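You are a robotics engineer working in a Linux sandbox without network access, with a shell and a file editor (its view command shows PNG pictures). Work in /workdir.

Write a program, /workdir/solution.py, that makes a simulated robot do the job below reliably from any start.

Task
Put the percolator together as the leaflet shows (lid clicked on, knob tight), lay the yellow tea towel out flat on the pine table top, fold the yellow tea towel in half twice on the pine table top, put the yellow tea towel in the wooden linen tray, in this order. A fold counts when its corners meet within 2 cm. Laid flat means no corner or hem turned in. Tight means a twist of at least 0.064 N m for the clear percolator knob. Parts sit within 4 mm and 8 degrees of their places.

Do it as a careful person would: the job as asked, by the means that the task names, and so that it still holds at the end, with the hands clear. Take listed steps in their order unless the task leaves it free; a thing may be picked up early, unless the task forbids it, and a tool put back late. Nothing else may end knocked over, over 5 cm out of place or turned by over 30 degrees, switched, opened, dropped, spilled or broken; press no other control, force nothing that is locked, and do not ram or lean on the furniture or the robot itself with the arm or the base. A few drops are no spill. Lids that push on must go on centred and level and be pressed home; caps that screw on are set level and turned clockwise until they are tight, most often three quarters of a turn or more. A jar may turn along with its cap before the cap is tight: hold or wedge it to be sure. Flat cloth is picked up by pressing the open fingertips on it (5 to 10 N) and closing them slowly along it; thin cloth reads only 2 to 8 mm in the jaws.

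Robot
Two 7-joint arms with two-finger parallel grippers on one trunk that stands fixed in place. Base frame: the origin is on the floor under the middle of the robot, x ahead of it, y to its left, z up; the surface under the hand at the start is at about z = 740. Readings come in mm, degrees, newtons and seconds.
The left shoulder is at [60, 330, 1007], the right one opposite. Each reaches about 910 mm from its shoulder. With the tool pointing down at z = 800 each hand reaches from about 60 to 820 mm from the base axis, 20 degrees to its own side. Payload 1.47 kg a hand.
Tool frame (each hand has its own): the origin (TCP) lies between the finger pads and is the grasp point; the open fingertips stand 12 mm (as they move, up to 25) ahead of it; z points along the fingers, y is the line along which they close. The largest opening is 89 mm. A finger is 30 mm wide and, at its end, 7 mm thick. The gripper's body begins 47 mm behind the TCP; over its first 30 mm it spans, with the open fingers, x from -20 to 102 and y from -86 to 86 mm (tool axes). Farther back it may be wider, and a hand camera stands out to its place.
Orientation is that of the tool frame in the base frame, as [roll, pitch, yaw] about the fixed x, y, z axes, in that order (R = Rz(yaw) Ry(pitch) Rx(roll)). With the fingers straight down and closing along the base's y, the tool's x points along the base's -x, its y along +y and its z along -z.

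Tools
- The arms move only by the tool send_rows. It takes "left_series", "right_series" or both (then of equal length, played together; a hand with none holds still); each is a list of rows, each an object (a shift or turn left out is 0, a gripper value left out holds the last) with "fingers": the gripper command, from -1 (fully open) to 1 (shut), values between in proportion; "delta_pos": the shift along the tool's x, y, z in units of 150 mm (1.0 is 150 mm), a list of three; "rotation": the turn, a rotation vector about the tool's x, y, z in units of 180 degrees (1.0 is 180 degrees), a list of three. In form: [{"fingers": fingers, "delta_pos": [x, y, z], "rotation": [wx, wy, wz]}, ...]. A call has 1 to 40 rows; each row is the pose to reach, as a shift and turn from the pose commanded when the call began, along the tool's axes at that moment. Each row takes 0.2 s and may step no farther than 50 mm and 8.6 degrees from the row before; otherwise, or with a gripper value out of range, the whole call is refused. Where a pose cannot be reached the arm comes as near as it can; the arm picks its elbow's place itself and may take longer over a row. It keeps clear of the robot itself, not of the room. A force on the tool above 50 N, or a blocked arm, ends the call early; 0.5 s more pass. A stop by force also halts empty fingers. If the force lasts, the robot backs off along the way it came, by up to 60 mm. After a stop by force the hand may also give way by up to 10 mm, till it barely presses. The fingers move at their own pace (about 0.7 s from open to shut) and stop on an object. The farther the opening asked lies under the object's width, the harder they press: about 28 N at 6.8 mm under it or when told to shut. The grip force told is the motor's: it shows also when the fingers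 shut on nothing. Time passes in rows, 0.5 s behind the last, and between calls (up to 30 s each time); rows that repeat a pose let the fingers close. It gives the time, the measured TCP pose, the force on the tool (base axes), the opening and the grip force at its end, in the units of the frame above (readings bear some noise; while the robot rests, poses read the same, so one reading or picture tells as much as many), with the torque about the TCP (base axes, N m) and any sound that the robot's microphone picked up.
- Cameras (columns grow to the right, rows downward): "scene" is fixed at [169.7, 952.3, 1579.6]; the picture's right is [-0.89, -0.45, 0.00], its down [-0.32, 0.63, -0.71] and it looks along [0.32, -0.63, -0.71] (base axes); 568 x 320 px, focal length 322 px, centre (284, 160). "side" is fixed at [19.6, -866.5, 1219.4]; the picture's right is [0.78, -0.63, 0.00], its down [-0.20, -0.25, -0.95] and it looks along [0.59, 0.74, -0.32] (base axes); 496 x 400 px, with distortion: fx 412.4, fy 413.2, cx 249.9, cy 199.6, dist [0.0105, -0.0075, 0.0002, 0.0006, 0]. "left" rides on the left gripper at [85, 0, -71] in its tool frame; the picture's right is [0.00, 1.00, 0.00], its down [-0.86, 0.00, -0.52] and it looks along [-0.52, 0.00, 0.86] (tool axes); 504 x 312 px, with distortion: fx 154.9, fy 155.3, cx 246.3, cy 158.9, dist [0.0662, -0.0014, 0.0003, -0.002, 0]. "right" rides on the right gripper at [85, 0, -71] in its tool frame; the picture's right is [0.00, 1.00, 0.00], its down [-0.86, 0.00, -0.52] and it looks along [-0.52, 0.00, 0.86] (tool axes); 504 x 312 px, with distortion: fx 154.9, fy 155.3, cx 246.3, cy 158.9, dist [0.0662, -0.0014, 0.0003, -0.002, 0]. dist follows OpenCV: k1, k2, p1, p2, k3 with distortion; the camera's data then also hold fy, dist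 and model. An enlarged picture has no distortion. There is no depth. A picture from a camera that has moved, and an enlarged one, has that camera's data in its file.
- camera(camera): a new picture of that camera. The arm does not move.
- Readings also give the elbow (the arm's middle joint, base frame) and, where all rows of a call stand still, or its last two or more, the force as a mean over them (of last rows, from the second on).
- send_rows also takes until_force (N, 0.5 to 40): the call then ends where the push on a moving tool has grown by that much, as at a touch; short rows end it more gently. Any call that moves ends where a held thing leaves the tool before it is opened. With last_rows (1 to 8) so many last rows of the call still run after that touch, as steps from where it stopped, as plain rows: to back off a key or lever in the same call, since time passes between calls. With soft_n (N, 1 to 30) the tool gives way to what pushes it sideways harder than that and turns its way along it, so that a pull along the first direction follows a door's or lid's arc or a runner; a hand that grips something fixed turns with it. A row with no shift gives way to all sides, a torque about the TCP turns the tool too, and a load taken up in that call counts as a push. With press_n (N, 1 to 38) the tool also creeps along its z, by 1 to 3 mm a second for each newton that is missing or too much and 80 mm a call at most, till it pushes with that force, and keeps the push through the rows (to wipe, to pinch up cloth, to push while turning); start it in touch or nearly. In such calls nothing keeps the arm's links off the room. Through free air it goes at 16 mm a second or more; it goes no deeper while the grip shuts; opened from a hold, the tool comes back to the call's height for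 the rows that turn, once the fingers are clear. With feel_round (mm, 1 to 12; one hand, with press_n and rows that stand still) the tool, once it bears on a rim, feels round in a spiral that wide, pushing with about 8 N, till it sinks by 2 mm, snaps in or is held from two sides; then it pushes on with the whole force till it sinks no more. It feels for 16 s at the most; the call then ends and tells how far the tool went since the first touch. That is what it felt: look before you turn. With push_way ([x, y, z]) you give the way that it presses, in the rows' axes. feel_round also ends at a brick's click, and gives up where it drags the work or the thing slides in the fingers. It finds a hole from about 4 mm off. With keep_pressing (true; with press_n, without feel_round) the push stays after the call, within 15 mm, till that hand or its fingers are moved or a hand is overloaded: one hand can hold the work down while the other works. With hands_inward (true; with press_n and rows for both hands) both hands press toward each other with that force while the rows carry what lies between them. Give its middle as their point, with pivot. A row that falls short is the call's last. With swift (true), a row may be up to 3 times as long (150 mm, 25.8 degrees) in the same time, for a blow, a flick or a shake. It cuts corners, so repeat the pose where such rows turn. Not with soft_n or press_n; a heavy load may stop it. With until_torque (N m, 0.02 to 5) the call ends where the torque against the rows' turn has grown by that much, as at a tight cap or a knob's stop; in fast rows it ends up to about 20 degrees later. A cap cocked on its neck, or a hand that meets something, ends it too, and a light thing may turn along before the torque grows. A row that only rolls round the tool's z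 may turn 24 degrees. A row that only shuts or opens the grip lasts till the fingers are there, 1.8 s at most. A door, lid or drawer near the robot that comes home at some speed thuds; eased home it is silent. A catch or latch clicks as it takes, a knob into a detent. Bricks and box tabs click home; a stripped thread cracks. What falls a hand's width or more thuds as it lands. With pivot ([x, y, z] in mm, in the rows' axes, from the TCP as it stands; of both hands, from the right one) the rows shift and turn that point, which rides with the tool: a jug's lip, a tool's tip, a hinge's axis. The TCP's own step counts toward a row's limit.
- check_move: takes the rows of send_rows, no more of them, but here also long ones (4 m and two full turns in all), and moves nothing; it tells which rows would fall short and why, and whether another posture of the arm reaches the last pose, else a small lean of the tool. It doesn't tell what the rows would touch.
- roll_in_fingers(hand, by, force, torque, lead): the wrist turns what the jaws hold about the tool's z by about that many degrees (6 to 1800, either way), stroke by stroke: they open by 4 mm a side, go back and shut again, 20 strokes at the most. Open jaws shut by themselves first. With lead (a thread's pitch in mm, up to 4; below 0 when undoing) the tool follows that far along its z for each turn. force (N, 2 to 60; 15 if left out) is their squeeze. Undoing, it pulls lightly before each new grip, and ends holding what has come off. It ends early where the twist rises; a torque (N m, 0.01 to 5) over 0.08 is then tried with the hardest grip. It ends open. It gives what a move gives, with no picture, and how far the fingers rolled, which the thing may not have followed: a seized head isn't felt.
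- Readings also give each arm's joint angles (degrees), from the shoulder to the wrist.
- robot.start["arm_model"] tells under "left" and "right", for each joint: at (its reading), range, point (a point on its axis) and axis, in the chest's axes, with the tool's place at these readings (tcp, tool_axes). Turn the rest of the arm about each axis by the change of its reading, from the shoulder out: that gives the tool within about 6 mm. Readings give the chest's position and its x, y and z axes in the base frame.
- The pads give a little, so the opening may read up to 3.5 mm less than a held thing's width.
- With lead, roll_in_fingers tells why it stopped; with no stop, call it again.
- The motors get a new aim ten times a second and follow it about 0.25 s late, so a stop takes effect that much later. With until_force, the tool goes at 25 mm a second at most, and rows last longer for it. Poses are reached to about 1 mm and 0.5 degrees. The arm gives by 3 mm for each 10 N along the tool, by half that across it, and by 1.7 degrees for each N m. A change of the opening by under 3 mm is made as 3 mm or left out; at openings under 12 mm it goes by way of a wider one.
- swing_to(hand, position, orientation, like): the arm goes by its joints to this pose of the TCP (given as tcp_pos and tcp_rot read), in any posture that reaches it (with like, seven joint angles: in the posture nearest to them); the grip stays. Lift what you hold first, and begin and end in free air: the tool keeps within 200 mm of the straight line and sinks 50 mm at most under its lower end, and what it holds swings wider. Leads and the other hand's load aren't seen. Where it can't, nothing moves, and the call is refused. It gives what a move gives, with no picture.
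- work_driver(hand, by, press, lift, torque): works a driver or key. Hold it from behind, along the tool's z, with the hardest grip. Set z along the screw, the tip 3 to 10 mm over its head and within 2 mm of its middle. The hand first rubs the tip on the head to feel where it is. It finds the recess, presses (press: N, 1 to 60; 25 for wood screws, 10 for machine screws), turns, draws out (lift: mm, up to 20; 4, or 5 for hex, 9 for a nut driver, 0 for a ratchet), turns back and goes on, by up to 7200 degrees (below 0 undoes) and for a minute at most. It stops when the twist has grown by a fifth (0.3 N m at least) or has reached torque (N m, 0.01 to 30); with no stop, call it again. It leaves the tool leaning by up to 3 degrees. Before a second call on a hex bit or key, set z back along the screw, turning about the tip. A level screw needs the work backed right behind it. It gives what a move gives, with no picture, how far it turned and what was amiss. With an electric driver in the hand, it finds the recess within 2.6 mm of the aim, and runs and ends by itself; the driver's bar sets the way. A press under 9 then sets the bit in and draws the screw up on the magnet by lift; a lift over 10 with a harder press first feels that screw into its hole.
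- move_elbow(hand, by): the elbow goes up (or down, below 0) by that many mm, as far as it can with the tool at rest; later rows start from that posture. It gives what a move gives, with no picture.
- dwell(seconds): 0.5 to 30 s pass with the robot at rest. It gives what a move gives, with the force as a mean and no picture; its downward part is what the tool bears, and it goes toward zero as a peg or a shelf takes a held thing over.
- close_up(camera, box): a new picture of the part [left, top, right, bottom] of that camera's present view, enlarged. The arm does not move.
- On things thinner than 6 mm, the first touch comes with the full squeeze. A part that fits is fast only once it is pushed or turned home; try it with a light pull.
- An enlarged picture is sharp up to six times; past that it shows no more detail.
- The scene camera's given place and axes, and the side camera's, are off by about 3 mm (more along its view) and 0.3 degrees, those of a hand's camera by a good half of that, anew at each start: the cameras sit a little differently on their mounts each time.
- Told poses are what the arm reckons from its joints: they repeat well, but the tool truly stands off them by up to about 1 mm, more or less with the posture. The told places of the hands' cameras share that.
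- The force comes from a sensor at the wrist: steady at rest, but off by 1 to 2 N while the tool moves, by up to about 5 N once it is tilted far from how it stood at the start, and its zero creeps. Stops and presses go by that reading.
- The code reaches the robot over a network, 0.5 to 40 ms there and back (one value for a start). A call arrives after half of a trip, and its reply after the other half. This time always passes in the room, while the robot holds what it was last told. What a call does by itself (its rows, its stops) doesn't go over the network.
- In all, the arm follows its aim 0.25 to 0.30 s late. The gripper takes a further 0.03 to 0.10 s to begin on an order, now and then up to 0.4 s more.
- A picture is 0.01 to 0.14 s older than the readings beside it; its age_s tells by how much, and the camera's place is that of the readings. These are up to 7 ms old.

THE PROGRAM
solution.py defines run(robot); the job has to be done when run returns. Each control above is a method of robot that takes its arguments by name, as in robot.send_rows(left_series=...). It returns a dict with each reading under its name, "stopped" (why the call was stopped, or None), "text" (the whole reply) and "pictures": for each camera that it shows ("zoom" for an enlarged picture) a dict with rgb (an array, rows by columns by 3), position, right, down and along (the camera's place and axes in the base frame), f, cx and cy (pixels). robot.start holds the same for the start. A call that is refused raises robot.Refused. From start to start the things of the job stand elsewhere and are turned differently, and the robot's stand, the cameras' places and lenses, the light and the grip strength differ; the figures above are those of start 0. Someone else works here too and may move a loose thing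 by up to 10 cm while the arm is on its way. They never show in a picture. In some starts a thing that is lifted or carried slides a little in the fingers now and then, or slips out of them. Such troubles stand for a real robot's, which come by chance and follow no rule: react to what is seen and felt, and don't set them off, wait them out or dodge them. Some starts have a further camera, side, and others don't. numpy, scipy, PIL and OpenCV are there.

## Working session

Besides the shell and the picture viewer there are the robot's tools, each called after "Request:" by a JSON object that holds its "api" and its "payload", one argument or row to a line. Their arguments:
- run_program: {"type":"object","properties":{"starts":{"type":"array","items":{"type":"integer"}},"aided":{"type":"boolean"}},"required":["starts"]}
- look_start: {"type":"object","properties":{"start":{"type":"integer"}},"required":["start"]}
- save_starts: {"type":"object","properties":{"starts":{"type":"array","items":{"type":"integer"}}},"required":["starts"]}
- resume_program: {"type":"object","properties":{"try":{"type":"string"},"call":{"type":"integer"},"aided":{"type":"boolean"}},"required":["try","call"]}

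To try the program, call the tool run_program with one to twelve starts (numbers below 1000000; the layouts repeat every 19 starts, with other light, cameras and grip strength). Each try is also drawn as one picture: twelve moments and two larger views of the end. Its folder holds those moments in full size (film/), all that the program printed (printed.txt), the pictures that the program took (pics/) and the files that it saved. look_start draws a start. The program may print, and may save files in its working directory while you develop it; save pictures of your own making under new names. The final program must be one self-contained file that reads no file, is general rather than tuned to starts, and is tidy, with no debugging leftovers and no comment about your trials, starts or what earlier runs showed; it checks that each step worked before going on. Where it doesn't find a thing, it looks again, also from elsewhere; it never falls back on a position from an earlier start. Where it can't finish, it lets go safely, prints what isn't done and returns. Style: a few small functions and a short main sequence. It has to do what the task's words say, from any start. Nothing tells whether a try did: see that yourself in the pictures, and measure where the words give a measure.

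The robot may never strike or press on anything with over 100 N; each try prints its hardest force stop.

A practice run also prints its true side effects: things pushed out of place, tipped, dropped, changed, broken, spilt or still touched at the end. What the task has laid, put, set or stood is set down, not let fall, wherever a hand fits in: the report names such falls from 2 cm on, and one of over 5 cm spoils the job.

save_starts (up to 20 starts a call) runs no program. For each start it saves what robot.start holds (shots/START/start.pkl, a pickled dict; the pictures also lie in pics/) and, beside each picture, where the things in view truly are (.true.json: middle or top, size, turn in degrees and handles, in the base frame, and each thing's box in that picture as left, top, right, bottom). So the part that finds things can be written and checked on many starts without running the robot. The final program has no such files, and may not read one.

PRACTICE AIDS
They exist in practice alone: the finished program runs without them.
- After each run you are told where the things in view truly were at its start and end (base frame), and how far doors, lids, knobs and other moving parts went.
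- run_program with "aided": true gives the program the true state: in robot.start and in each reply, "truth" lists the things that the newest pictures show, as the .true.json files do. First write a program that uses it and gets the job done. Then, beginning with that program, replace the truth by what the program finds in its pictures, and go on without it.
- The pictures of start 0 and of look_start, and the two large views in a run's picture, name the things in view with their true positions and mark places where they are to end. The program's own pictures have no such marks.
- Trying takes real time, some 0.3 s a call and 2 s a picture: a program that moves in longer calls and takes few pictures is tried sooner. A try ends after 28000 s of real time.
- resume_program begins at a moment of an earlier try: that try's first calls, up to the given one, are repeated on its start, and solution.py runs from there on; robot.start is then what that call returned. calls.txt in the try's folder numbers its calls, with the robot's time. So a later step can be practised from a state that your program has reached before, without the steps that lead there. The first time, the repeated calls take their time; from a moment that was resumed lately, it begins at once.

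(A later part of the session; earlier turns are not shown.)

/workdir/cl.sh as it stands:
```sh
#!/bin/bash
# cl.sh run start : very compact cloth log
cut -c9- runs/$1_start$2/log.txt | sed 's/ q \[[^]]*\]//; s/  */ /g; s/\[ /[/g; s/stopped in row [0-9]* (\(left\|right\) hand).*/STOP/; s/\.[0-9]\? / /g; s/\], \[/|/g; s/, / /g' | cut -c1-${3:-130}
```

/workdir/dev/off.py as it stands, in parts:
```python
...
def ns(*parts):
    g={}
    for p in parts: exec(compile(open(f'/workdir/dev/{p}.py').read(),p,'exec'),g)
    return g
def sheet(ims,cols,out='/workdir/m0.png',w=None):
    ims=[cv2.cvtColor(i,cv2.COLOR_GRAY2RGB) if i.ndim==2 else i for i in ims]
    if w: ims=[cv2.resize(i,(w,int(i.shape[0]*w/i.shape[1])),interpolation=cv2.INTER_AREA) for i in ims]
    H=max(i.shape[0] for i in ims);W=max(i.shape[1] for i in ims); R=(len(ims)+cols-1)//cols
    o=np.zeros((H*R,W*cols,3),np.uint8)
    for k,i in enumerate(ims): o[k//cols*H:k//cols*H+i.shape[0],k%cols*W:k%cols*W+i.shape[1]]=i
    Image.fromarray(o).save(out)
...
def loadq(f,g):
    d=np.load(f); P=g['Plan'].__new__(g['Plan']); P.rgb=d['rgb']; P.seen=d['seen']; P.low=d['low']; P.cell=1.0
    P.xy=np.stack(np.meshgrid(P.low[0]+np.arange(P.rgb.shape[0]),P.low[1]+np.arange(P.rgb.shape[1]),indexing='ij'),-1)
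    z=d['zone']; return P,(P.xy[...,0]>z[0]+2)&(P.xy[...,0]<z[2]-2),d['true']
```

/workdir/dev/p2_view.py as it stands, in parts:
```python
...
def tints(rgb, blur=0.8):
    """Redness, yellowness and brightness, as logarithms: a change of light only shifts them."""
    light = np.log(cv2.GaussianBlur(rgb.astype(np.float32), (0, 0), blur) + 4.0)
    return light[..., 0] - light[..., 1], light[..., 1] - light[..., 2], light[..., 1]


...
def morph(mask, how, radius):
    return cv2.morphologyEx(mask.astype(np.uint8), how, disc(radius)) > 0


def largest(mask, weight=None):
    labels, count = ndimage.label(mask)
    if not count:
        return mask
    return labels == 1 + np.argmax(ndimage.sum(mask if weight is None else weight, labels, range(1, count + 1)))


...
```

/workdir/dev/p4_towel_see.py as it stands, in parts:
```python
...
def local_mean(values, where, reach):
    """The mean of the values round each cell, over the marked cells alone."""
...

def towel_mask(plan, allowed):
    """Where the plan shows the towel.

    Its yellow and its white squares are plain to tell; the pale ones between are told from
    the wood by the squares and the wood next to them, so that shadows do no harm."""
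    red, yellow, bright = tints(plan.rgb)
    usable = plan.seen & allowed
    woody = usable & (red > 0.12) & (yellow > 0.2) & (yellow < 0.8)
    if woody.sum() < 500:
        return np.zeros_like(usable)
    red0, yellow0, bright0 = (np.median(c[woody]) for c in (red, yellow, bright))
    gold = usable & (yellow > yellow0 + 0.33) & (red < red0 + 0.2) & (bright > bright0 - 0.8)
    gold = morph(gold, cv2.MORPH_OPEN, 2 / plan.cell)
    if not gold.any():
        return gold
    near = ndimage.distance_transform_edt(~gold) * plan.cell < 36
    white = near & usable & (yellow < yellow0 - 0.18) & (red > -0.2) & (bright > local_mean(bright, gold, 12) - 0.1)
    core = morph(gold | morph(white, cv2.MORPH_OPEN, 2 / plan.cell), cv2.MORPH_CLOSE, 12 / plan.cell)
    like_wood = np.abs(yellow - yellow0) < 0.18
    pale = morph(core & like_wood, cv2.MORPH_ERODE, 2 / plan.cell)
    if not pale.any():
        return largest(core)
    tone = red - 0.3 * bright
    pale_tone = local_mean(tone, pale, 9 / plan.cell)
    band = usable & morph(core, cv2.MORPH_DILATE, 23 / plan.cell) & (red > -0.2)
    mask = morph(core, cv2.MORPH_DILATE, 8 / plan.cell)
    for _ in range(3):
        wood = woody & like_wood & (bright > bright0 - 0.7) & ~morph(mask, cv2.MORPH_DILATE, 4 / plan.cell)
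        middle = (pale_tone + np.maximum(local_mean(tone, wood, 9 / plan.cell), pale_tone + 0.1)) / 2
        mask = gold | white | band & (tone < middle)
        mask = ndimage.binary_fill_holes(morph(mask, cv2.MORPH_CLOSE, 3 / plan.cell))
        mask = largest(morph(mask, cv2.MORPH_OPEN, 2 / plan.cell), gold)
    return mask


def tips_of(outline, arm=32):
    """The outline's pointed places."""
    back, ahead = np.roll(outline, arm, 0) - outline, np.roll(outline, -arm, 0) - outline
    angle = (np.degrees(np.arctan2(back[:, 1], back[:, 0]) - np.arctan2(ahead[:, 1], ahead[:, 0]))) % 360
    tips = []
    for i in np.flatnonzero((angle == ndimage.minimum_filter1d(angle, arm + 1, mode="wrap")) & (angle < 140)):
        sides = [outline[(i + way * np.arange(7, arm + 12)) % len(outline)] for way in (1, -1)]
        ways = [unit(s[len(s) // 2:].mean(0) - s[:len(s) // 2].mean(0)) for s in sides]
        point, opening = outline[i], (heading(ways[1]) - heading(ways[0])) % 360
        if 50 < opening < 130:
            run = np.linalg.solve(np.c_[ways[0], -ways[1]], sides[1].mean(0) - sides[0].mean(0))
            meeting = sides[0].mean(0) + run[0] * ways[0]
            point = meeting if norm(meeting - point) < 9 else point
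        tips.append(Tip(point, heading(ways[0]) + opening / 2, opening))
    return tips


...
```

```bash
cd /workdir; cat dev/p5_percolator.py dev/p3_parts_see.py dev/e8.py
```

```text
# ---------------------------------------------------------------- the percolator

# In the leaflet's order: width in the jaws, height of the fingertips over the part's foot,
# the part's own height, and the height of its foot over the table once it is set in.
PARTS = {"stem": (8.0, 85.0, 128.0, 4.0),
         "basket": (13.5, 12.0, 40.0, 74.0),
         "spreader": (16.0, 3.5, 12.0, 114.0),
         "lid": (32.0, 15.0, 25.0, 119.0),
         "knob": (40.0, 8.0, 29.0, 137.0)}
OVER_POT = TABLE + 200.0


class Percolator:
    """The left hand's work on the percolator."""

    def __init__(self, arms):
        self.arms = arms
        self.places = {}

    def upright(self, xy, z, wrist=150.0):
        return pose(xy, z, self.arms.yaw_for("left", xy, wrist))

    def measure(self, name, near, reach=12.0, level=False, drops=(0.0,)):
        radius, height, _ = RINGS[name][0]
        shown = np.concatenate([circle(near + [0, 0, height - drop], radius + reach) for drop in drops])
        foot, share = fit_rings(self.arms.picture("left", shown), RINGS[name], near, reach, level, drops)
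        log('   seen', name, foot, round(share, 2), 'near', near, [(t['centre'], t['tilt']) for t in self.arms.robot.seen if name in t['name']])  #DBG
        return foot, share

    def look_down(self, xy, height):
        """Bring the camera straight over a place."""
        goal = self.upright(xy, height)
        goal[:2] += 72.0 * toward(goal[3])
        self.arms.travel({"left": goal}, max(height, OVER_POT))

    def likely_places(self, name):
        """Where it was last seen, then the best matches in pictures from several sides."""
        if name in self.places:
            yield self.places[name]
        z = TABLE + {"pot": 0.0, "lid on": PARTS["lid"][3]}.get(name, 4.0)
        for stand in ((400, 330), (340, 180), (380, 500)):
            self.arms.travel({"left": self.upright(stand, TABLE + 440)}, OVER_POT + 100)
            views = [self.arms.picture("left", patch((x, stand[1] - 250), (x + 290, stand[1] + 250), z + 40))
                     for x in (450, 200)]
            for other in PARTS.keys() - self.places.keys() - {name}:
                self.places[other] = best_places(views, RINGS[other], TABLE + 4.0)[0]
            yield from best_places(views, RINGS[name], z)

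    def find(self, name, height=TABLE + 165):
        for near in self.likely_places(name):
            self.look_down(near, height)
            foot, share = self.measure(name, near, level=name == "knob")
            if share > 0.7 and abs(foot[2] - near[2]) < 10:
                self.places[name] = foot
                return foot
        raise Failed(f"the percolator's {name} was not found")

    def calibrate(self):
        """Learn how the camera sits on the hand, from the pot's rim seen from opposite sides."""
        pot, seen = self.find("pot", OVER_POT + 60), []
        for wrist in (-30.0, 150.0):
            self.arms.travel({"left": self.upright(pot, OVER_POT + 60, wrist)}, OVER_POT + 60)
            seen.append(self.measure("pot", pot))
        (first, share), (second, other_share) = seen
        shift = np.r_[(first - second)[:2] / 2, TABLE - (first + second)[2] / 2]
        if min(share, other_share) < 0.7 or norm(shift) > 12:
            raise Failed("the pot's rim was not seen clearly")
        self.arms.camera_shift["left"] += self.arms.axes("left").T @ shift
        self.places["pot"] = second + shift
        log('shift', self.arms.camera_shift['left'])  #DBG

    def pick(self, name):
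        """Grip a part; returns how far its foot hangs under the TCP."""
        arms, (width, tips, tall, _) = self.arms, PARTS[name]
        foot = self.find(name)
        hang = tips + fingertip(width)
        grip = self.upright(foot, foot[2] + hang)
        arms.travel({"left": raised(grip, tall - tips + 14)}, TABLE + 165, gap=width + 14)
        seen, share = self.measure(name, foot)
        if share < 0.5 or norm(seen - foot) > 7:
            raise Failed(f"the {name} is no longer where it was")
        arms.move({"left": grip}, speed=25, until_force=6)
        if arms.place("left")[2] < grip[2] + 4:
            arms.fingers(["left"], 0)
        say(arms, name + ' held', 'left')  #DBG
        self.check_hold(name)
        return arms.place("left")[2] - foot[2]

    def holds(self, name):
        return abs(self.arms.gap("left") - PARTS[name][0]) < 4

    def check_hold(self, name):
        if not self.holds(name):
            raise Failed(f"the percolator's {name} is not in the hand")

    def target(self, name, height):
        """The axis that the part has to go down on."""
        if name == "knob":
            self.places.setdefault("lid on", self.places["pot"] + [0, 0, PARTS["lid"][3]])
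            return self.find("lid on", height)
        pot = self.find("pot", height)
        if name in ("basket", "spreader"):
            return self.stem_tip(pot)
        return pot

    def stem_tip(self, pot):
        tip, share = self.measure("tip", np.r_[pot[:2], TABLE + PARTS["stem"][3]], reach=6.0, level=True)
        return tip if share > 0.6 else pot

    def lower(self, name, hang):
        """Carry the part over the pot and lower it to its seat; returns whether it got there."""
        arms, seat = self.arms, TABLE + PARTS[name][3]
        height = max(seat + 30, TABLE + 155) + hang
        axis = self.target(name, max(height, OVER_POT))
        self.check_hold(name)
        arms.travel({"left": self.upright(axis, height)}, height, speed=120)
        offset = np.array([0.0, 0.0, -hang])
        if name != "knob":
            foot, share = self.measure(name, arms.place("left") + offset, reach=7.0, drops=np.arange(-2.0, 32.0, 2.0))
            offset = foot - arms.place("left") if share > 0.5 else offset
        self.check_hold(name)
        home = self.upright(axis - offset, seat - offset[2])
        arms.move({"left": raised(home, height - home[2])})
        touched = arms.move({"left": raised(home, -4)}, speed=25, until_force=5)
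        say(arms, f'down {offset} high {arms.place("left")[2] - home[2]:.1f}', 'left')  #DBG
        if touched and arms.place("left")[2] > home[2] + 3.5 and name == "knob":
            arms.fingers(["left"], [0], press_n=8, feel_round=3)
        self.check_hold(name)
        return touched and arms.place("left")[2] < home[2] + (24 if name == "knob" else 3.5)

    def click_lid(self):
        for force in (14, 22, 30, 38):
            self.arms.fingers(["left"], [0] * 7, press_n=force)
            say(self.arms, f'pressed {force}', 'left')  #DBG
            if "snap" in str(self.arms.now.get("heard")):
                return

    def regrip_knob(self, stand):
        """Grip the knob afresh, a little toward the pot's first stand so that the pot does not wander."""
        arms, (width, tips, _, seat) = self.arms, PARTS["knob"]
        height = TABLE + seat + tips + 3 + fingertip(width)
        arms.fingers(["left"], width + 20)
        arms.move({"left": self.upright(self.places["lid on"], height)})
        axis, share = self.measure("lid's rim", self.places["lid on"], reach=8.0, level=True)
        axis = self.places["lid on"] = axis if share > 0.5 else self.places["lid on"]
        arms.move({"left": self.upright(axis + np.clip(0.4 * (stand - axis), -2.5, 2.5), height)})
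        arms.fingers(["left"], 0)
        self.check_hold("knob")

    def twist(self, angle, spin, press, **options):
        """Turn clockwise, pressing down so that the pot stays; returns the turn that was made."""
        arms = self.arms
        arms.fingers(["left"], [0, 0], press_n=press)
        yaw = arms.aim["left"][3]
        arms.move({"left": turned(arms.aim["left"], -angle)}, spin=spin, press_n=press, **options)
        say(arms, f'turn {arms.now["left_ft_torque"]}', 'left'); knob_truth(arms)  #DBG
        return yaw - arms.aim["left"][3]

    def is_tight(self):
        """Draw the knob on in small turns, and read the twist at rest."""
        for _ in range(4):
            self.twist(3.0, spin=8, press=22)
            if self.arms.now["left_ft_torque"][2] > 0.22:
                return True
        return False

    def screw_knob(self):
        total, stand = 0.0, self.places["lid on"]
        for _ in range(20):
            self.regrip_knob(stand)
            total += self.twist(75.0, spin=25, press=14, until_torque=0.14)
            if (self.arms.now["stopped"] or self.arms.now["left_ft_torque"][2] > 0.12) and self.is_tight():
                if total > 250:
                    return
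                total += self.twist(-30.0, spin=25, press=14)
        raise Failed("the percolator's knob did not get tight")

    def let_go(self, name):
        self.arms.fingers(["left"], PARTS[name][0] + 14)
        self.arms.move({"left": raised(self.arms.aim["left"], 45)}, speed=120)

    def put_back(self, name, hang):
        """Stand the part where it was taken from, if the hand still has it."""
        if self.holds(name):
            stand = self.upright(self.places[name], self.places[name][2] + hang)
            self.arms.travel({"left": raised(stand, 40)}, OVER_POT + 60)
            self.arms.move({"left": raised(stand, -4)}, speed=25, until_force=4)
        self.let_go(name)

    def is_home(self, name):
        pot, seat = self.places["pot"], TABLE + PARTS[name][3]
        self.look_down(pot, OVER_POT + 10)
        foot, share = self.measure("tip" if name == "stem" else name, np.r_[pot[:2], seat], level=name == "stem")
        return share > 0.6 and norm((foot - pot)[:2]) < 10 and abs(foot[2] - seat) < 4

    def fit(self, name):
        hang = self.pick(name)
        try:
            if not any(self.lower(name, hang) for _ in range(4)):
                raise Failed(f"the percolator's {name} does not go in")
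        except Failed:
            self.put_back(name, hang)
            raise
        if name == "lid":
            self.click_lid()
        if name != "knob":
            self.let_go(name)
            if not self.is_home(name):
                raise Failed(f"the percolator's {name} does not sit in its place")


def persist(step, *arguments, tries=4):
    """Do a step, and begin it anew where it fails."""
    for left in reversed(range(tries)):
        try:
            return step(*arguments)
        except Failed as trouble:
            log('TROUBLE', trouble)  #DBG
            if not left:
                raise


def assemble_percolator(arms):
    percolator = Percolator(arms)
    arms.swing("left", percolator.upright((400, 330), TABLE + 440))
    persist(percolator.calibrate)
    for name in PARTS:
        persist(percolator.fit, name)
    percolator.screw_knob()
    percolator.let_go("knob")


# ---------------------------------------------------------------- seeing round parts

# A part's round edges: radius, height over its foot, and 1 where the pale side is the inner one.
RINGS = {"pot": [(40.9, 125, -1)],
         "stem": [(25.2, 1, 1)],
         "tip": [(2.85, 128, 1)],
         "basket": [(36.2, 40, 1), (33.5, 40, -1), (4.2, 40, -1)],
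         "spreader": [(37.2, 2, 1), (4.2, 12, -1)],
         "lid": [(45.1, 8, 1), (11.75, 25, -1)],
         "knob": [(17.35, 19.4, 1)]}
RINGS.update({"lid on": RINGS["lid"], "lid's rim": RINGS["lid"][:1]})


def paleness(rgb):
    """Steel and glass are pale in all three colours; wood and the teal tray lack one."""
    return np.log(rgb.min(-1).astype(np.float32) + 25.0)


def ring_scores(views, rings, low, high, z, cell):
    """How well each place suits the foot of a part with these rings, from -1 to 1."""
    margin = int(50 / cell)
    total = 0.0
    for radius, height, sign in rings:
        plan = Plan(views, np.subtract(low, margin * cell), np.add(high, margin * cell), z + height, cell)
        slope = np.array(np.gradient(cv2.GaussianBlur(paleness(plan.rgb), (0, 0), 0.7)))
        slope *= morph(plan.seen, cv2.MORPH_ERODE, 3) / (np.hypot(*slope) + 0.03)
        out = np.mgrid[-margin:margin + 1, -margin:margin + 1] * cell
        far = np.hypot(*out) + 1e-6
        band = np.exp(-0.5 * ((far - radius) / (0.6 * cell)) ** 2)
        total = total - sign * sum(cv2.filter2D(s, -1, o / far * band / band.sum()) for s, o in zip(slope, out))
    inner = np.s_[margin:-margin, margin:-margin]
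    return plan.xy[inner], total[inner] / len(rings)


def best_places(views, rings, z, count=2):
    """The places on the table's left half that suit these rings best."""
    xy, scores = ring_scores(views, rings, (190, 20), (760, 640), z, 1.5)
    peaks = scores == ndimage.maximum_filter(scores, 25)
    return [np.r_[place, z] for place in xy[peaks][np.argsort(-scores[peaks])[:count]]]


def ring_edges(view, ring, foot, reach):
    """The rays through the sharpest change of tone along each spoke of a ring."""
    radius, height, sign = ring
    spokes = toward(np.arange(0, 360, 5 if radius > 6 else 15)).T
    radii = radius + np.linspace(-reach, reach, 41)
    points = foot + np.dstack([radii[:, None, None] * spokes, np.full((len(radii), len(spokes)), height)])
    tones = cv2.remap(view.rgb.min(-1).astype(np.float32), view.project(points).astype(np.float32), None,
                      cv2.INTER_LINEAR, borderMode=cv2.BORDER_REPLICATE)
    change = -sign * ndimage.gaussian_filter1d(tones, 2.5, axis=0, order=1, mode="nearest")
    return points[change.argmax(0), np.arange(len(spokes))] - view.eye


def fit_rings(view, rings, near, reach=12.0, level=False, drops=(0.0,)):
    """The foot of a part near this place, and the share of its edges that bear it out.

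    Unless its `level` is known, the size of the rings tells how far away it is."""
    maps = [ring_scores([view], rings, near[:2] - reach, near[:2] + reach, near[2] - drop, 0.8) for drop in drops]
    best = np.argmax([scores.max() for _, scores in maps])
    xy, scores = maps[best]
    foot = np.r_[xy.reshape(-1, 2)[scores.argmax()], near[2] - drops[best]]
    for width in (2.0, 1.2, 1.2):
        edges = [ring_edges(view, ring, foot, width) for ring in rings]

        def misses(guess):
            z = near[2] if level else guess[2]
            return np.concatenate([
                np.linalg.norm(view.eye[:2] + rays[:, :2] * (z + height - view.eye[2]) / rays[:, 2:] - guess[:2], axis=1)
                - radius for rays, (radius, height, _) in zip(edges, rings)])

        fit = least_squares(misses, foot, loss="cauchy", f_scale=0.25)
        foot = np.r_[fit.x[:2], near[2] if level else fit.x[2]]
    return foot, float(np.mean(np.abs(fit.fun) < 0.45))


def run(robot):
    a = Arms(Spy(robot)); a.swing('right', pose((380, -330), 1080, -45))
    try: assemble_percolator(a); log('DONE')
    except Failed as e: print('not done:', e)
```

```bash
cd /workdir; ./ev.py 020; for s in 0 7; do echo == $s; grep -n "SHORT\|TROUBLE" runs/020_start$s/log.txt | cut -c1-330; done
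```

```text
== 0 SHORT {'right': (array([ 519.5, -27.6, 1151.3]), array([ 524.2, -0.3, 1160. , 0. , -11. ,  |1 top 0.211 r0.0 TROUBLE is not in the hand SHORT {'right': (array([ 511.9, 21.6, 1131.9]), array([ 524.2, -0.3, 1160. , 0. , -11. , 0 |2 top 0.215 r1.0 TROUBLE could not be carried on SHORT {'right': (array([ 513.8, 30.8, 1181.9]), array([ 524.2, -0.3, 1160. , 0. , -11. , 0 |3 top 0.212 r2.4 |4 trail 0.45 l2.4 W447/2.4/2.4 SHORT {'right': (array([ 533.1, -28.2, 1137.5]), array([ 524.2, -0.3, 1160. , 0. , -11. ,  |5 top 0.648 [1.1 0.91 0.89] l2.4 r2.4 W395/2.4/2.4 SHORT {'right': (array([ 535.8, -27.8, 1137.6]), array([ 524.2, -0.3, 1160. , 0. , -11. ,  |6 end 0.9 [1.14 1.03]
== 12 |1 top 0.21 r3.2 |2 trail 0.257 l2.0 W341/2.0/3.2 |3 top 0.546 [0.71 0.69 0.59] l0.0 r0.0 TROUBLE is not in the hand |4 top 0.555 [0.79 0.74 0.6] l6.9 r4.8 W330/3.2/2.4 |5 top 0.769 [1.04] l2.4 r2.4 W411/2.4/2.4 |6 end 1.051 [1.14 1.12]
== 4 |1 top 0.203 r2.9 SHORT {'left': (array([ 510.7, 22.9, 1155.6]), array([ 520.4, 4. , 1160. , 0. , -11. , 0.  |2 trail 0.352 l0.0 TROUBLE is not in the hand |3 top 0.159 r0.0 TROUBLE is not in the hand |4 top 0.174 r0.0 TROUBLE is not in the hand |5 top 0.175 r0.0 TROUBLE is not in the hand |6 end 0.174
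== 7 |1 top 0.211 r2.4 |2 trail 0.438 l2.7 W455/2.7/2.4 |3 top 0.626 [0.96 0.85 0.72] l2.1 r0.0 TROUBLE is not in the hand |4 top 0.328 r1.5 TROUBLE could not be carried on |5 top 0.246 r0.0 TROUBLE is not in the hand |6 end 0.245
== 0
2:[   25] SHORT {'right': (array([ 519.5,  -27.6, 1151.3]), array([ 524.2,   -0.3, 1160. ,    0. ,  -11. ,    0. ]))} ['row 26 (row 26: the arm is stretched; short by 7.0 mm and 2.0 degrees)']
6:[   44] TROUBLE the towel is not in the hand
7:[   54] SHORT {'right': (array([ 511.9,   21.6, 1131.9]), array([ 524.2,   -0.3, 1160. ,    0. ,  -11. ,    0. ]))} ['row 17 (row 17: the arm is stretched; short by 6.0 mm and 3.0 degrees)']
11:[   90] TROUBLE the towel could not be carried on
12:[   94] SHORT {'right': (array([ 513.8,   30.8, 1181.9]), array([ 524.2,   -0.3, 1160. ,    0. ,  -11. ,    0. ]))} ['row 11 (row 11: the arm is stretched; short by 3.0 mm and 1.0 degrees)']
21:[  200] SHORT {'right': (array([ 533.1,  -28.2, 1137.5]), array([ 524.2,   -0.3, 1160. ,    0. ,  -11. ,    0. ]))} ['row 10 (row 10: the arm is stretched; short by 37.0 mm and 2.0 degrees)']
28:[  254] SHORT {'right': (array([ 535.8,  -27.8, 1137.6]), array([ 524.2,   -0.3, 1160. ,    0. ,  -11. ,    0. ]))} ['row 15 (row 15: the arm is stretched; short by 17.0 mm and 6.0 degrees)']
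== 7
14:[  174] TROUBLE the towel is not in the hand
18:[  222] TROUBLE the towel could not be carried on
22:[  239] TROUBLE the towel is not in the hand
```

```bash
cd /workdir; ./cl.sh 020 0 200 | head -20; echo; ./cl.sh 020 7 200 | sed -n 10,24p; grep -n "" runs/020_start7/calls.txt | sed -n 40,75p | cut -c1-260
```

```text
zone [265 -275.3] [673 274.7]
SHORT {'right': (array([519.5 -27.6 1151.3]) array([524.2 -0.3 1160  0  -11  0 ]))} ['row 26 (row 26: the arm is stretched; short by 7 mm and 2 degrees)']
 true [[411 -12 741|472 118 741|432 136 741|575 -47 741]] open 0.21 top 828.0
LOOK1 top area 0.211 hems []
shut t 38 r [454 138 766 -100 0 0.2] F [0 -1 6.9] gap 0 20 
TROUBLE the towel is not in the hand
SHORT {'right': (array([511.9 21.6 1131.9]) array([524.2 -0.3 1160  0  -11  0 ]))} ['row 17 (row 17: the arm is stretched; short by 6 mm and 3 degrees)']
 true [[411 -12 741|470 117 741|441 130 745|575 -47 741]] open 0.21 top 815.0
LOOK2 top area 0.215 hems []
shut t 56 r [587 -9 766 -113 0 0.3] F [-0 0 7.1] gap 1 28 
TROUBLE the towel could not be carried on
SHORT {'right': (array([513.8 30.8 1181.9]) array([524.2 -0.3 1160  0  -11  0 ]))} ['row 11 (row 11: the arm is stretched; short by 3 mm and 1 degrees)']
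 true [[572 175 741|477 118 741|428 136 744|511 338 747]] open 0.22 top 809.0
LOOK3 top area 0.212 hems []
shut t 78 r [501 62 768 -10 0 0.4] F [-0 -0 8.5] gap 2 27 
 true [[492 -82 741|432 -284 888|439 -86 741|568 81 741]] open 0.34 top 955.0
LOOK4 trail area 0.45 hems []
shut t 106 l [565 61 766 157 0 -0.1] F [-0 -0 6.8] gap 2 27 
WIDTH 447 2 2 [-0 -1 0 ] [180 -3]
 true [[471 24 920|419 -263 1052|396 -63 855|432 227 1105]] open 0 top 1125.0

 true [[306 -187 741|566 117 741|397 -52 745|570 -380 741]] open 0.59 top 774.0
LOOK3 top area 0.626 hems [0.96 0.85 0.72]
shut t 119 l [563 92 768 48 0 0 ] F [-2 0 10.2] gap 2 24 
shut t 119 r [294 -185 765 -14 0 -0.1] F [0 -0 2.2] gap 0 18 
TROUBLE the towel is not in the hand
 true [[297 -38 741|400 -84 742|395 -253 741|557 -178 741]] open 0.31 top 800.0
LOOK4 top area 0.328 hems []
shut t 150 r [315 -50 766 -128 0 0.3] F [0 0 5.1] gap 1 25 
TROUBLE the towel could not be carried on
 true [[263 87 741|315 83 741|396 -160 741|330 100 743]] open 0.23 top 829.0
LOOK5 top area 0.246 hems []
shut t 172 r [283 90 765 -78 0 -0 ] F [0 -0 7 ] gap 0 15 
TROUBLE the towel is not in the hand
 true [[251 86 741|296 81 741|396 -160 741|329 101 743]] open 0.24 top 830.0
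LOOK6 end area 0.245 hems []
40:40 96.5 s send_rows
41:41 97.7 s send_rows
42:42 99.7 s send_rows
43:43 103.6 s send_rows
44:44 110.0 s send_rows
45:45 110.0 s camera
46:46 110.1 s close_up
47:47 115.4 s send_rows
48:48 117.2 s send_rows
49:49 119.3 s send_rows
50:50 120.7 s send_rows
51:51 124.2 s send_rows
52:52 129.2 s send_rows
53:53 130.5 s send_rows
54:54 135.7 s send_rows
55:55 139.4 s send_rows
56:56 139.5 s camera
57:57 139.5 s close_up
58:58 145.7 s send_rows
59:59 147.4 s send_rows
60:60 150.2 s send_rows
61:61 151.5 s send_rows
62:62 155.9 s send_rows
63:63 157.1 s send_rows
64:64 158.8 s send_rows
65:65 163.2 s send_rows
66:66 163.2 s camera
67:67 163.3 s close_up
68:68 168.2 s send_rows
69:69 169.9 s send_rows
70:70 172.5 s send_rows
71:71 173.8 s send_rows
72:72 175.2 s send_rows
73:73 176.9 s send_rows
74:74 181.3 s send_rows
75:75 181.3 s camera
```

View /workdir/m0.png

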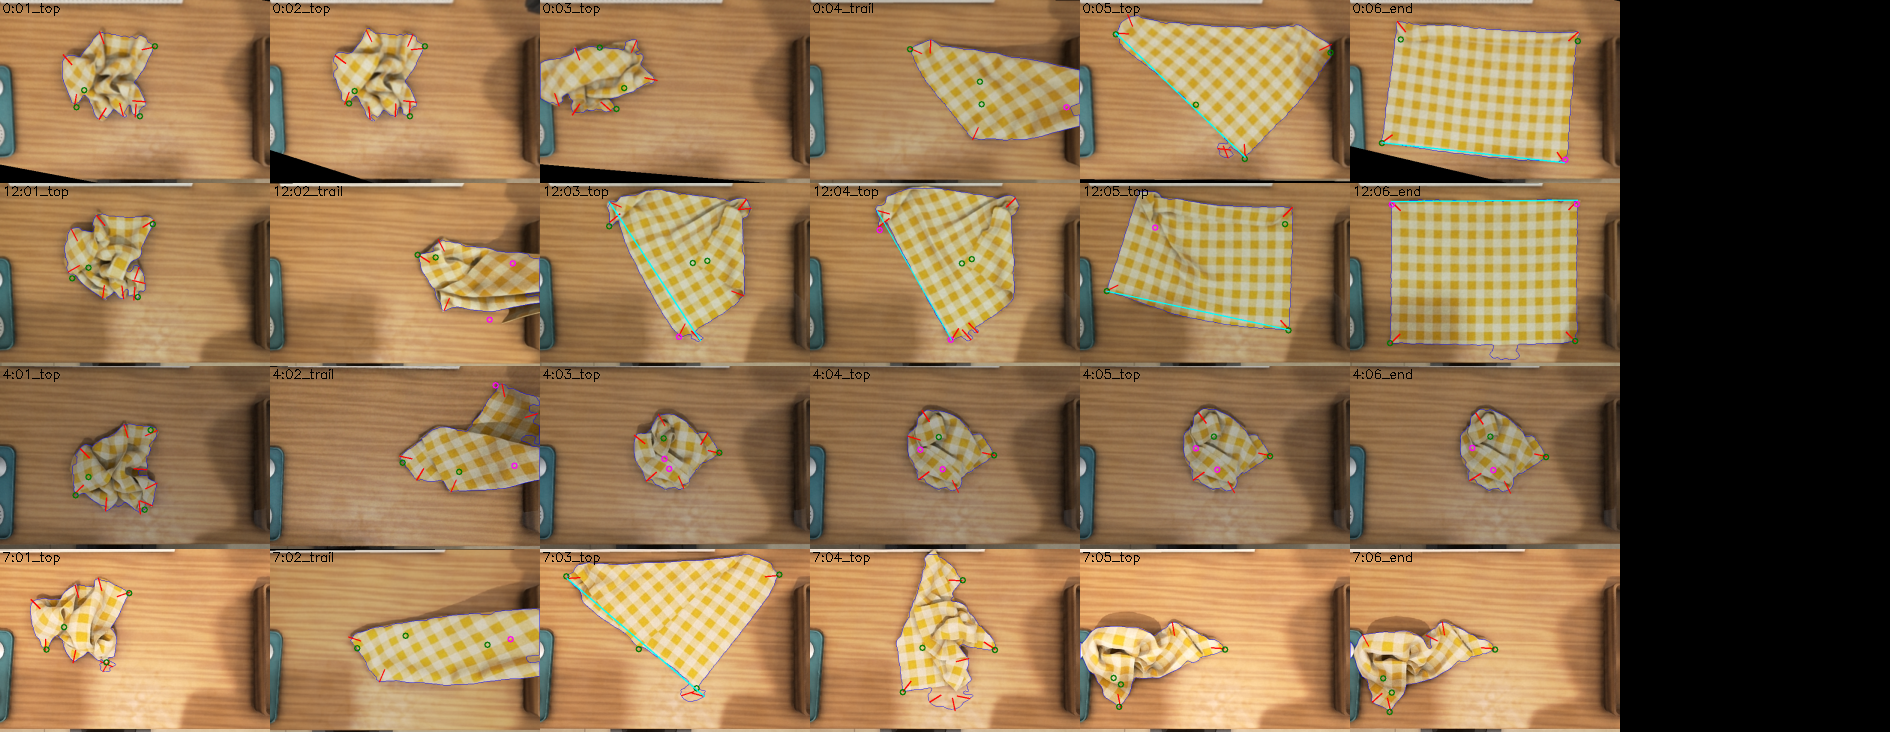

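```bash
cd /workdir; cat > dev/t7.py <<'E'
import sys; sys.path.insert(0,'/workdir/dev')
from off import *
g=ns('p0_head','p1_arms','p2_view','p4_towel_see')
ims=[]
for f in ['020_start7/q04_top','020_start12/q06_end','020_start4/q02_trail']:
    P,al,tr=loadq(f'runs/{f}.npz',g)
    r,y,b=g['tints'](P.rgb)
    sc=lambda v,a,c:(np.clip((v-a)/(c-a),0,1)*255).astype(np.uint8)
    ims+=[i[::-1,::-1] for i in (P.rgb,sc(r,-0.1,0.45),sc(y,0,1.2),sc(r-0.3*b,-1.7,-1.0))]
sheet(ims,4,w=480)
E
python3 dev/t7.py
```

```text
(no output)
```

View /workdir/m0.png

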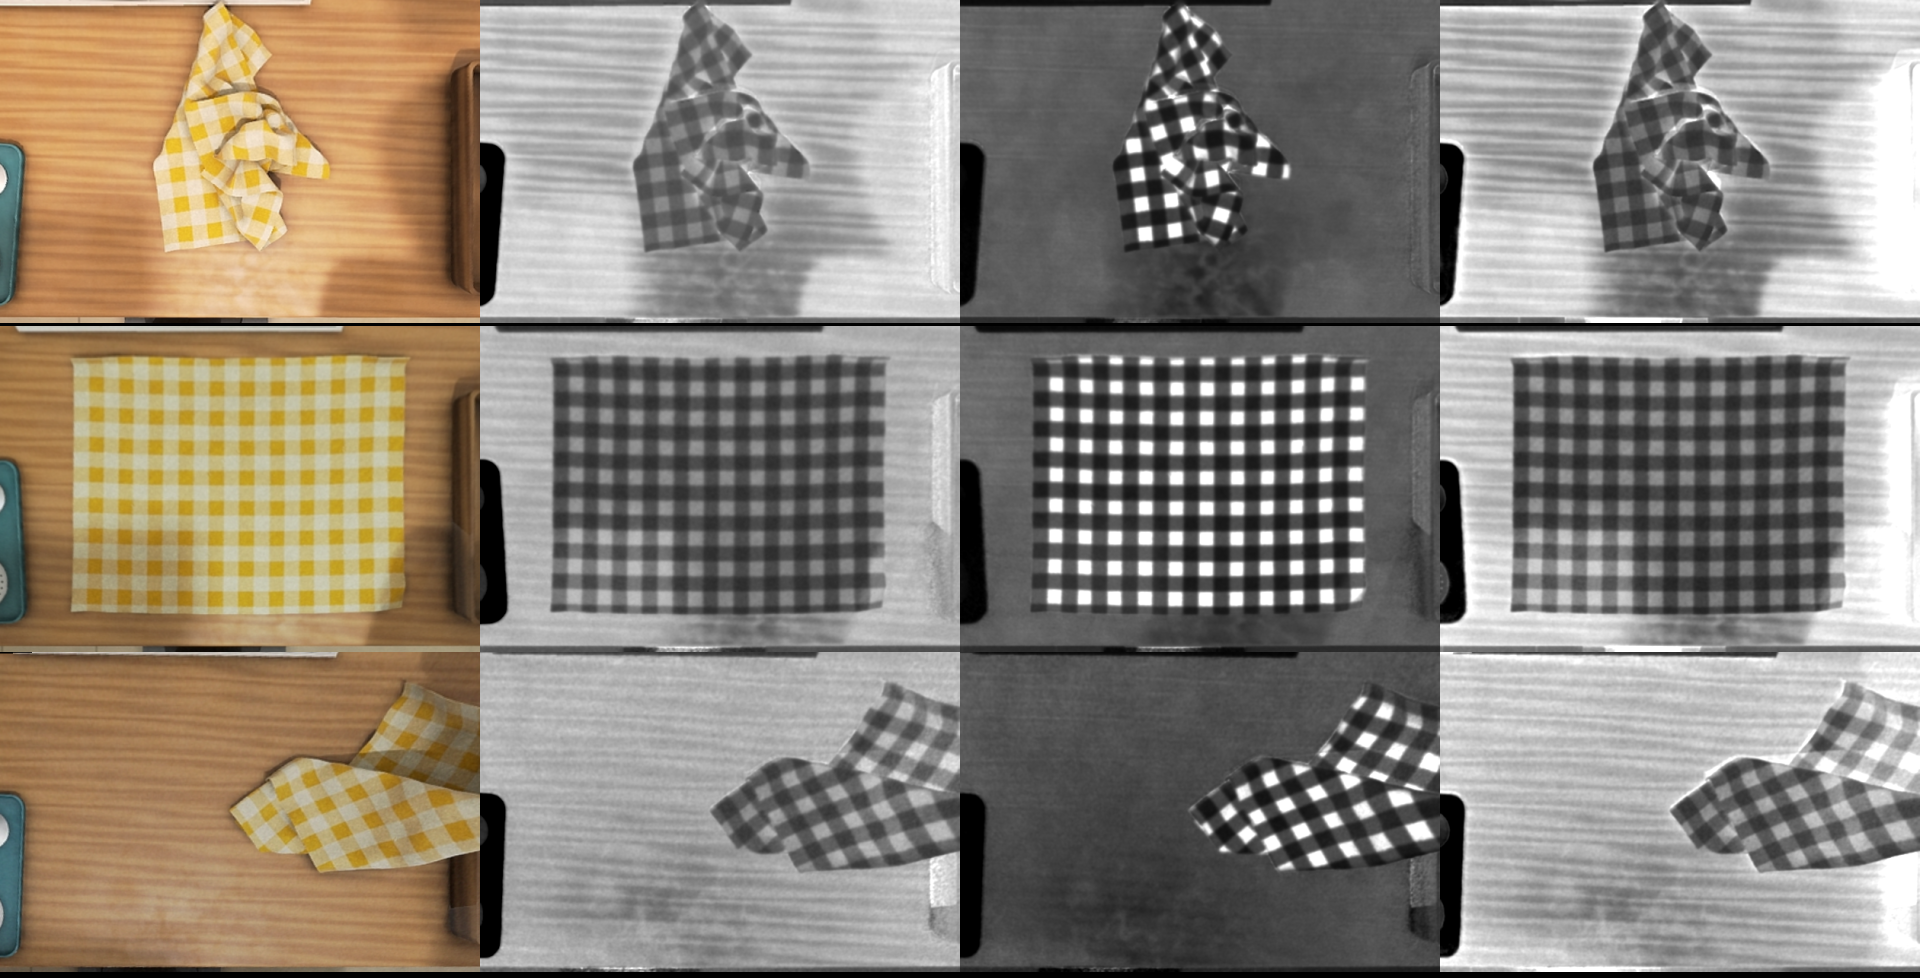

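```bash
cd /workdir; cat > dev/t7.py <<'E'
import sys; sys.path.insert(0,'/workdir/dev')
from off import *
g=ns('p0_head','p1_arms','p2_view','p4_towel_see'); morph=g['morph']; lm=g['local_mean']
ims=[]
for f in ['020_start7/q04_top','020_start12/q06_end','020_start4/q02_trail','020_start0/q05_top']:
    P,al,tr=loadq(f'runs/{f}.npz',g)
    red,yellow,bright=g['tints'](P.rgb); usable=P.seen&al
    woody = usable & (red > 0.12) & (yellow > 0.2) & (yellow < 0.8)
    red0, yellow0, bright0 = (np.median(c[woody]) for c in (red, yellow, bright))
    gold = usable & (yellow > yellow0 + 0.33) & (red < red0 + 0.2) & (bright > bright0 - 0.8)
    gold = morph(gold, cv2.MORPH_OPEN, 2)
    core=morph(gold,cv2.MORPH_CLOSE,22); white=morph(core&(yellow<yellow0-0.18),cv2.MORPH_ERODE,2); pale=morph(core&(abs(yellow-yellow0)<0.18),cv2.MORPH_ERODE,2)
    L=(cv2.GaussianBlur(P.rgb.astype(np.float32),(0,0),0.8)/255)**2.2
    W,G,Pa,Wo=[np.median(L[m],0) for m in (white,gold,pale,woody&~core)]
    n=np.cross(W,Pa); n/=n@Wo; print(W,G,Pa,Wo,n,n@G)
    d=L@n
    sc=lambda v,a,c:(np.clip((v-a)/(c-a),0,1)*255).astype(np.uint8)
    ims+=[i[::-1,::-1] for i in (P.rgb,sc(d,-0.3,1.3),sc(d/(L[...,0]/Wo[0]),-0.3,1.3))]
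sheet(ims,6,w=320)
E
python3 dev/t7.py
```

```text
[0.8528477 0.717753  0.5365536] [0.7893534  0.49622333 0.02964666] [0.81808764 0.6220445  0.2942175 ] [0.6260937  0.30247375 0.11378424] [ 4.656477  -7.1422825  2.152867 ] 0.19526382
[0.576141   0.5639507  0.40947726] [0.51831126 0.33148795 0.0155    ] [0.5512301  0.47127804 0.20086977] [0.30490047 0.1586869  0.05401596] [  8.883475  -12.259758    4.3855023] 0.6084187
[0.48917204 0.4548154  0.34631103] [0.3968691  0.2122965  0.01321836] [0.3944893  0.2964355  0.13756448] [0.37571526 0.20267783 0.08983184] [  9.768341 -16.890306   8.384287] 0.40182617
[0.6620117  0.61370754 0.45634156] [0.59768504 0.36701572 0.0239216 ] [0.6349906  0.51628745 0.22922027] [0.46336836 0.23618993 0.09014638] [ 6.044234 -8.788253  3.050487] 0.46009374/workdir/dev/t7.py:18: RuntimeWarning: invalid value encountered in divide
  ims+=[i[::-1,::-1] for i in (P.rgb,sc(d,-0.3,1.3),sc(d/(L[...,0]/Wo[0]),-0.3,1.3))]
/workdir/dev/t7.py:17: RuntimeWarning: invalid value encountered in cast
  sc=lambda v,a,c:(np.clip((v-a)/(c-a),0,1)*255).astype(np.uint8)
```

View /workdir/m0.png

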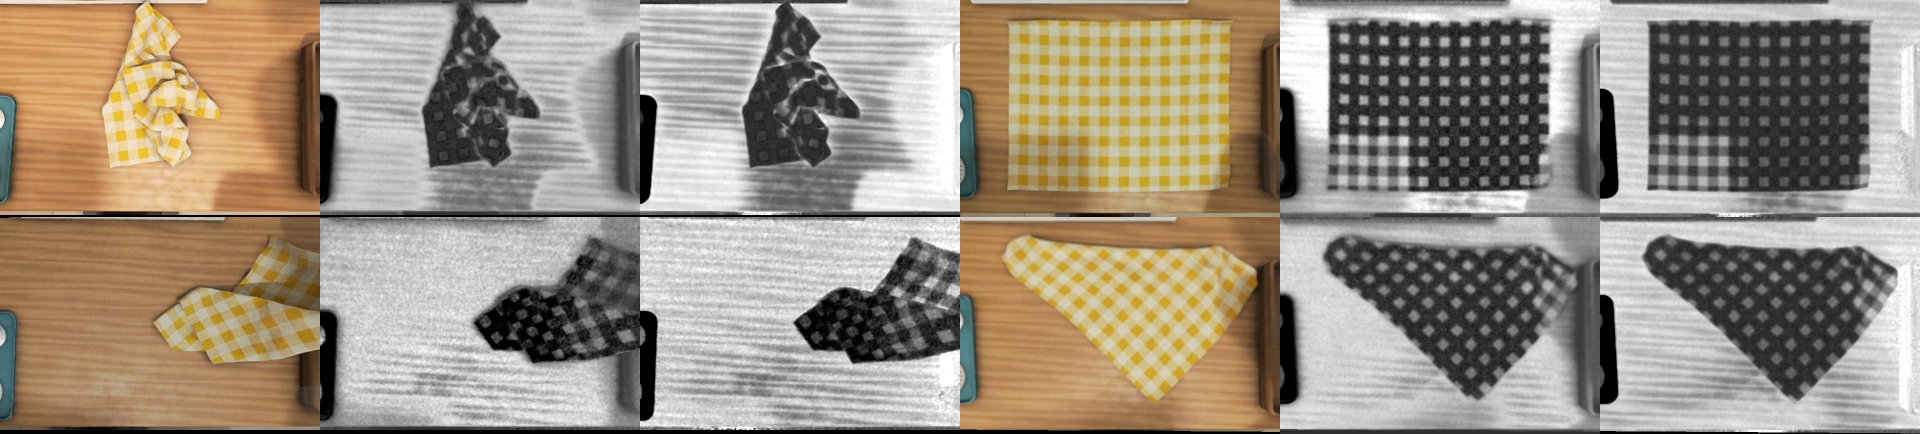

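```bash
cd /workdir; python3 - <<'E'
s=open('dev/p4_towel_see.py').read()
a=s.index('def towel_mask'); b=s.index('def tips_of')
new='''def towel_mask(plan, allowed):
    """Where the plan shows the towel.

    Its yellow squares are plain to tell; the white and the pale ones are told from the wood
    by the squares and the wood next to them, so that shadows and glare do no harm."""
    red, yellow, bright = tints(plan.rgb)
    usable = plan.seen & allowed & (red > -0.2)
    woody = usable & (red > 0.12) & (yellow > 0.2) & (yellow < 0.8)
    if woody.sum() < 500:
        return np.zeros_like(usable)
    red0, yellow0, bright0 = (np.median(c[woody]) for c in (red, yellow, bright))
    gold = usable & (yellow > yellow0 + 0.33) & (red < red0 + 0.2) & (bright > bright0 - 0.8)
    gold = morph(gold, cv2.MORPH_OPEN, 2)
    between = morph(gold, cv2.MORPH_CLOSE, 20)
    white = morph(between & (yellow < yellow0 - 0.18), cv2.MORPH_ERODE, 2)
    pale = morph(morph(gold | white, cv2.MORPH_CLOSE, 12) & (np.abs(yellow - yellow0) < 0.18), cv2.MORPH_ERODE, 2)
    if not white.any() or not pale.any():
        return largest(gold)
    tone = red - 0.3 * bright - 0.5 * yellow
    white_tint, pale_tone = local_mean(yellow, white, 12), local_mean(tone, pale, 9)
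    lit = bright > local_mean(bright, gold, 12) - 0.1
    reach = ndimage.distance_transform_edt(~gold)
    mask = reach < 24
    for _ in range(3):
        wood = usable & (bright > bright0 - 0.7) & ~morph(mask, cv2.MORPH_DILATE, 4)
        wood_tint, wood_tone = local_mean(yellow, wood, 9), local_mean(tone, wood, 9)
        white = lit & (yellow < (white_tint + wood_tint) / 2) & (yellow < white_tint + 0.2)
        pale = tone < (pale_tone + np.maximum(wood_tone, pale_tone + 0.1)) / 2
        mask = gold | usable & (reach < 36) & (white | pale)
        mask = ndimage.binary_fill_holes(morph(mask, cv2.MORPH_CLOSE, 3))
        mask = largest(morph(mask, cv2.MORPH_OPEN, 2), gold)
    return mask


'''
open('dev/p4_towel_see.py','w').write(s[:a]+new+s[b:])
E
cat > dev/t8.py <<'E'
import sys,time; sys.path.insert(0,'/workdir/dev')
from off import *
g=ns('p0_head','p1_arms','p2_view','p4_towel_see')
ims=[]; w=int(sys.argv[1]); fs=sum([sorted(glob.glob(p)) for p in sys.argv[2:]],[])
for f in fs:
    P,al,tr=loadq(f,g); t=time.time(); S=g['Sight'](P,al); im=P.rgb.copy()
    px=lambda w: tuple(int(k) for k in (w[:2]-P.low)[::-1])
    cv2.polylines(im,[np.array([px(p) for p in S.outline])],True,(0,0,255),2)
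    for t_ in S.tips: cv2.line(im,px(t_.point),px(t_.point+30*g['toward'](t_.inward)),(255,0,0),2)
    im=cv2.resize(im[::-1,::-1],(w,int(w*.68)),interpolation=cv2.INTER_AREA); cv2.putText(im,f[5:].replace('_start',':').replace('/q',':')[:10],(2,12),0,0.42,(0,0,0),1); ims.append(im)
print(time.time()-t); sheet(ims,1900//w)
E
python3 dev/t8.py 270 'runs/020*/q*.npz' 'runs/018*/q*.npz'
```

```text
0.4352848529815674
```

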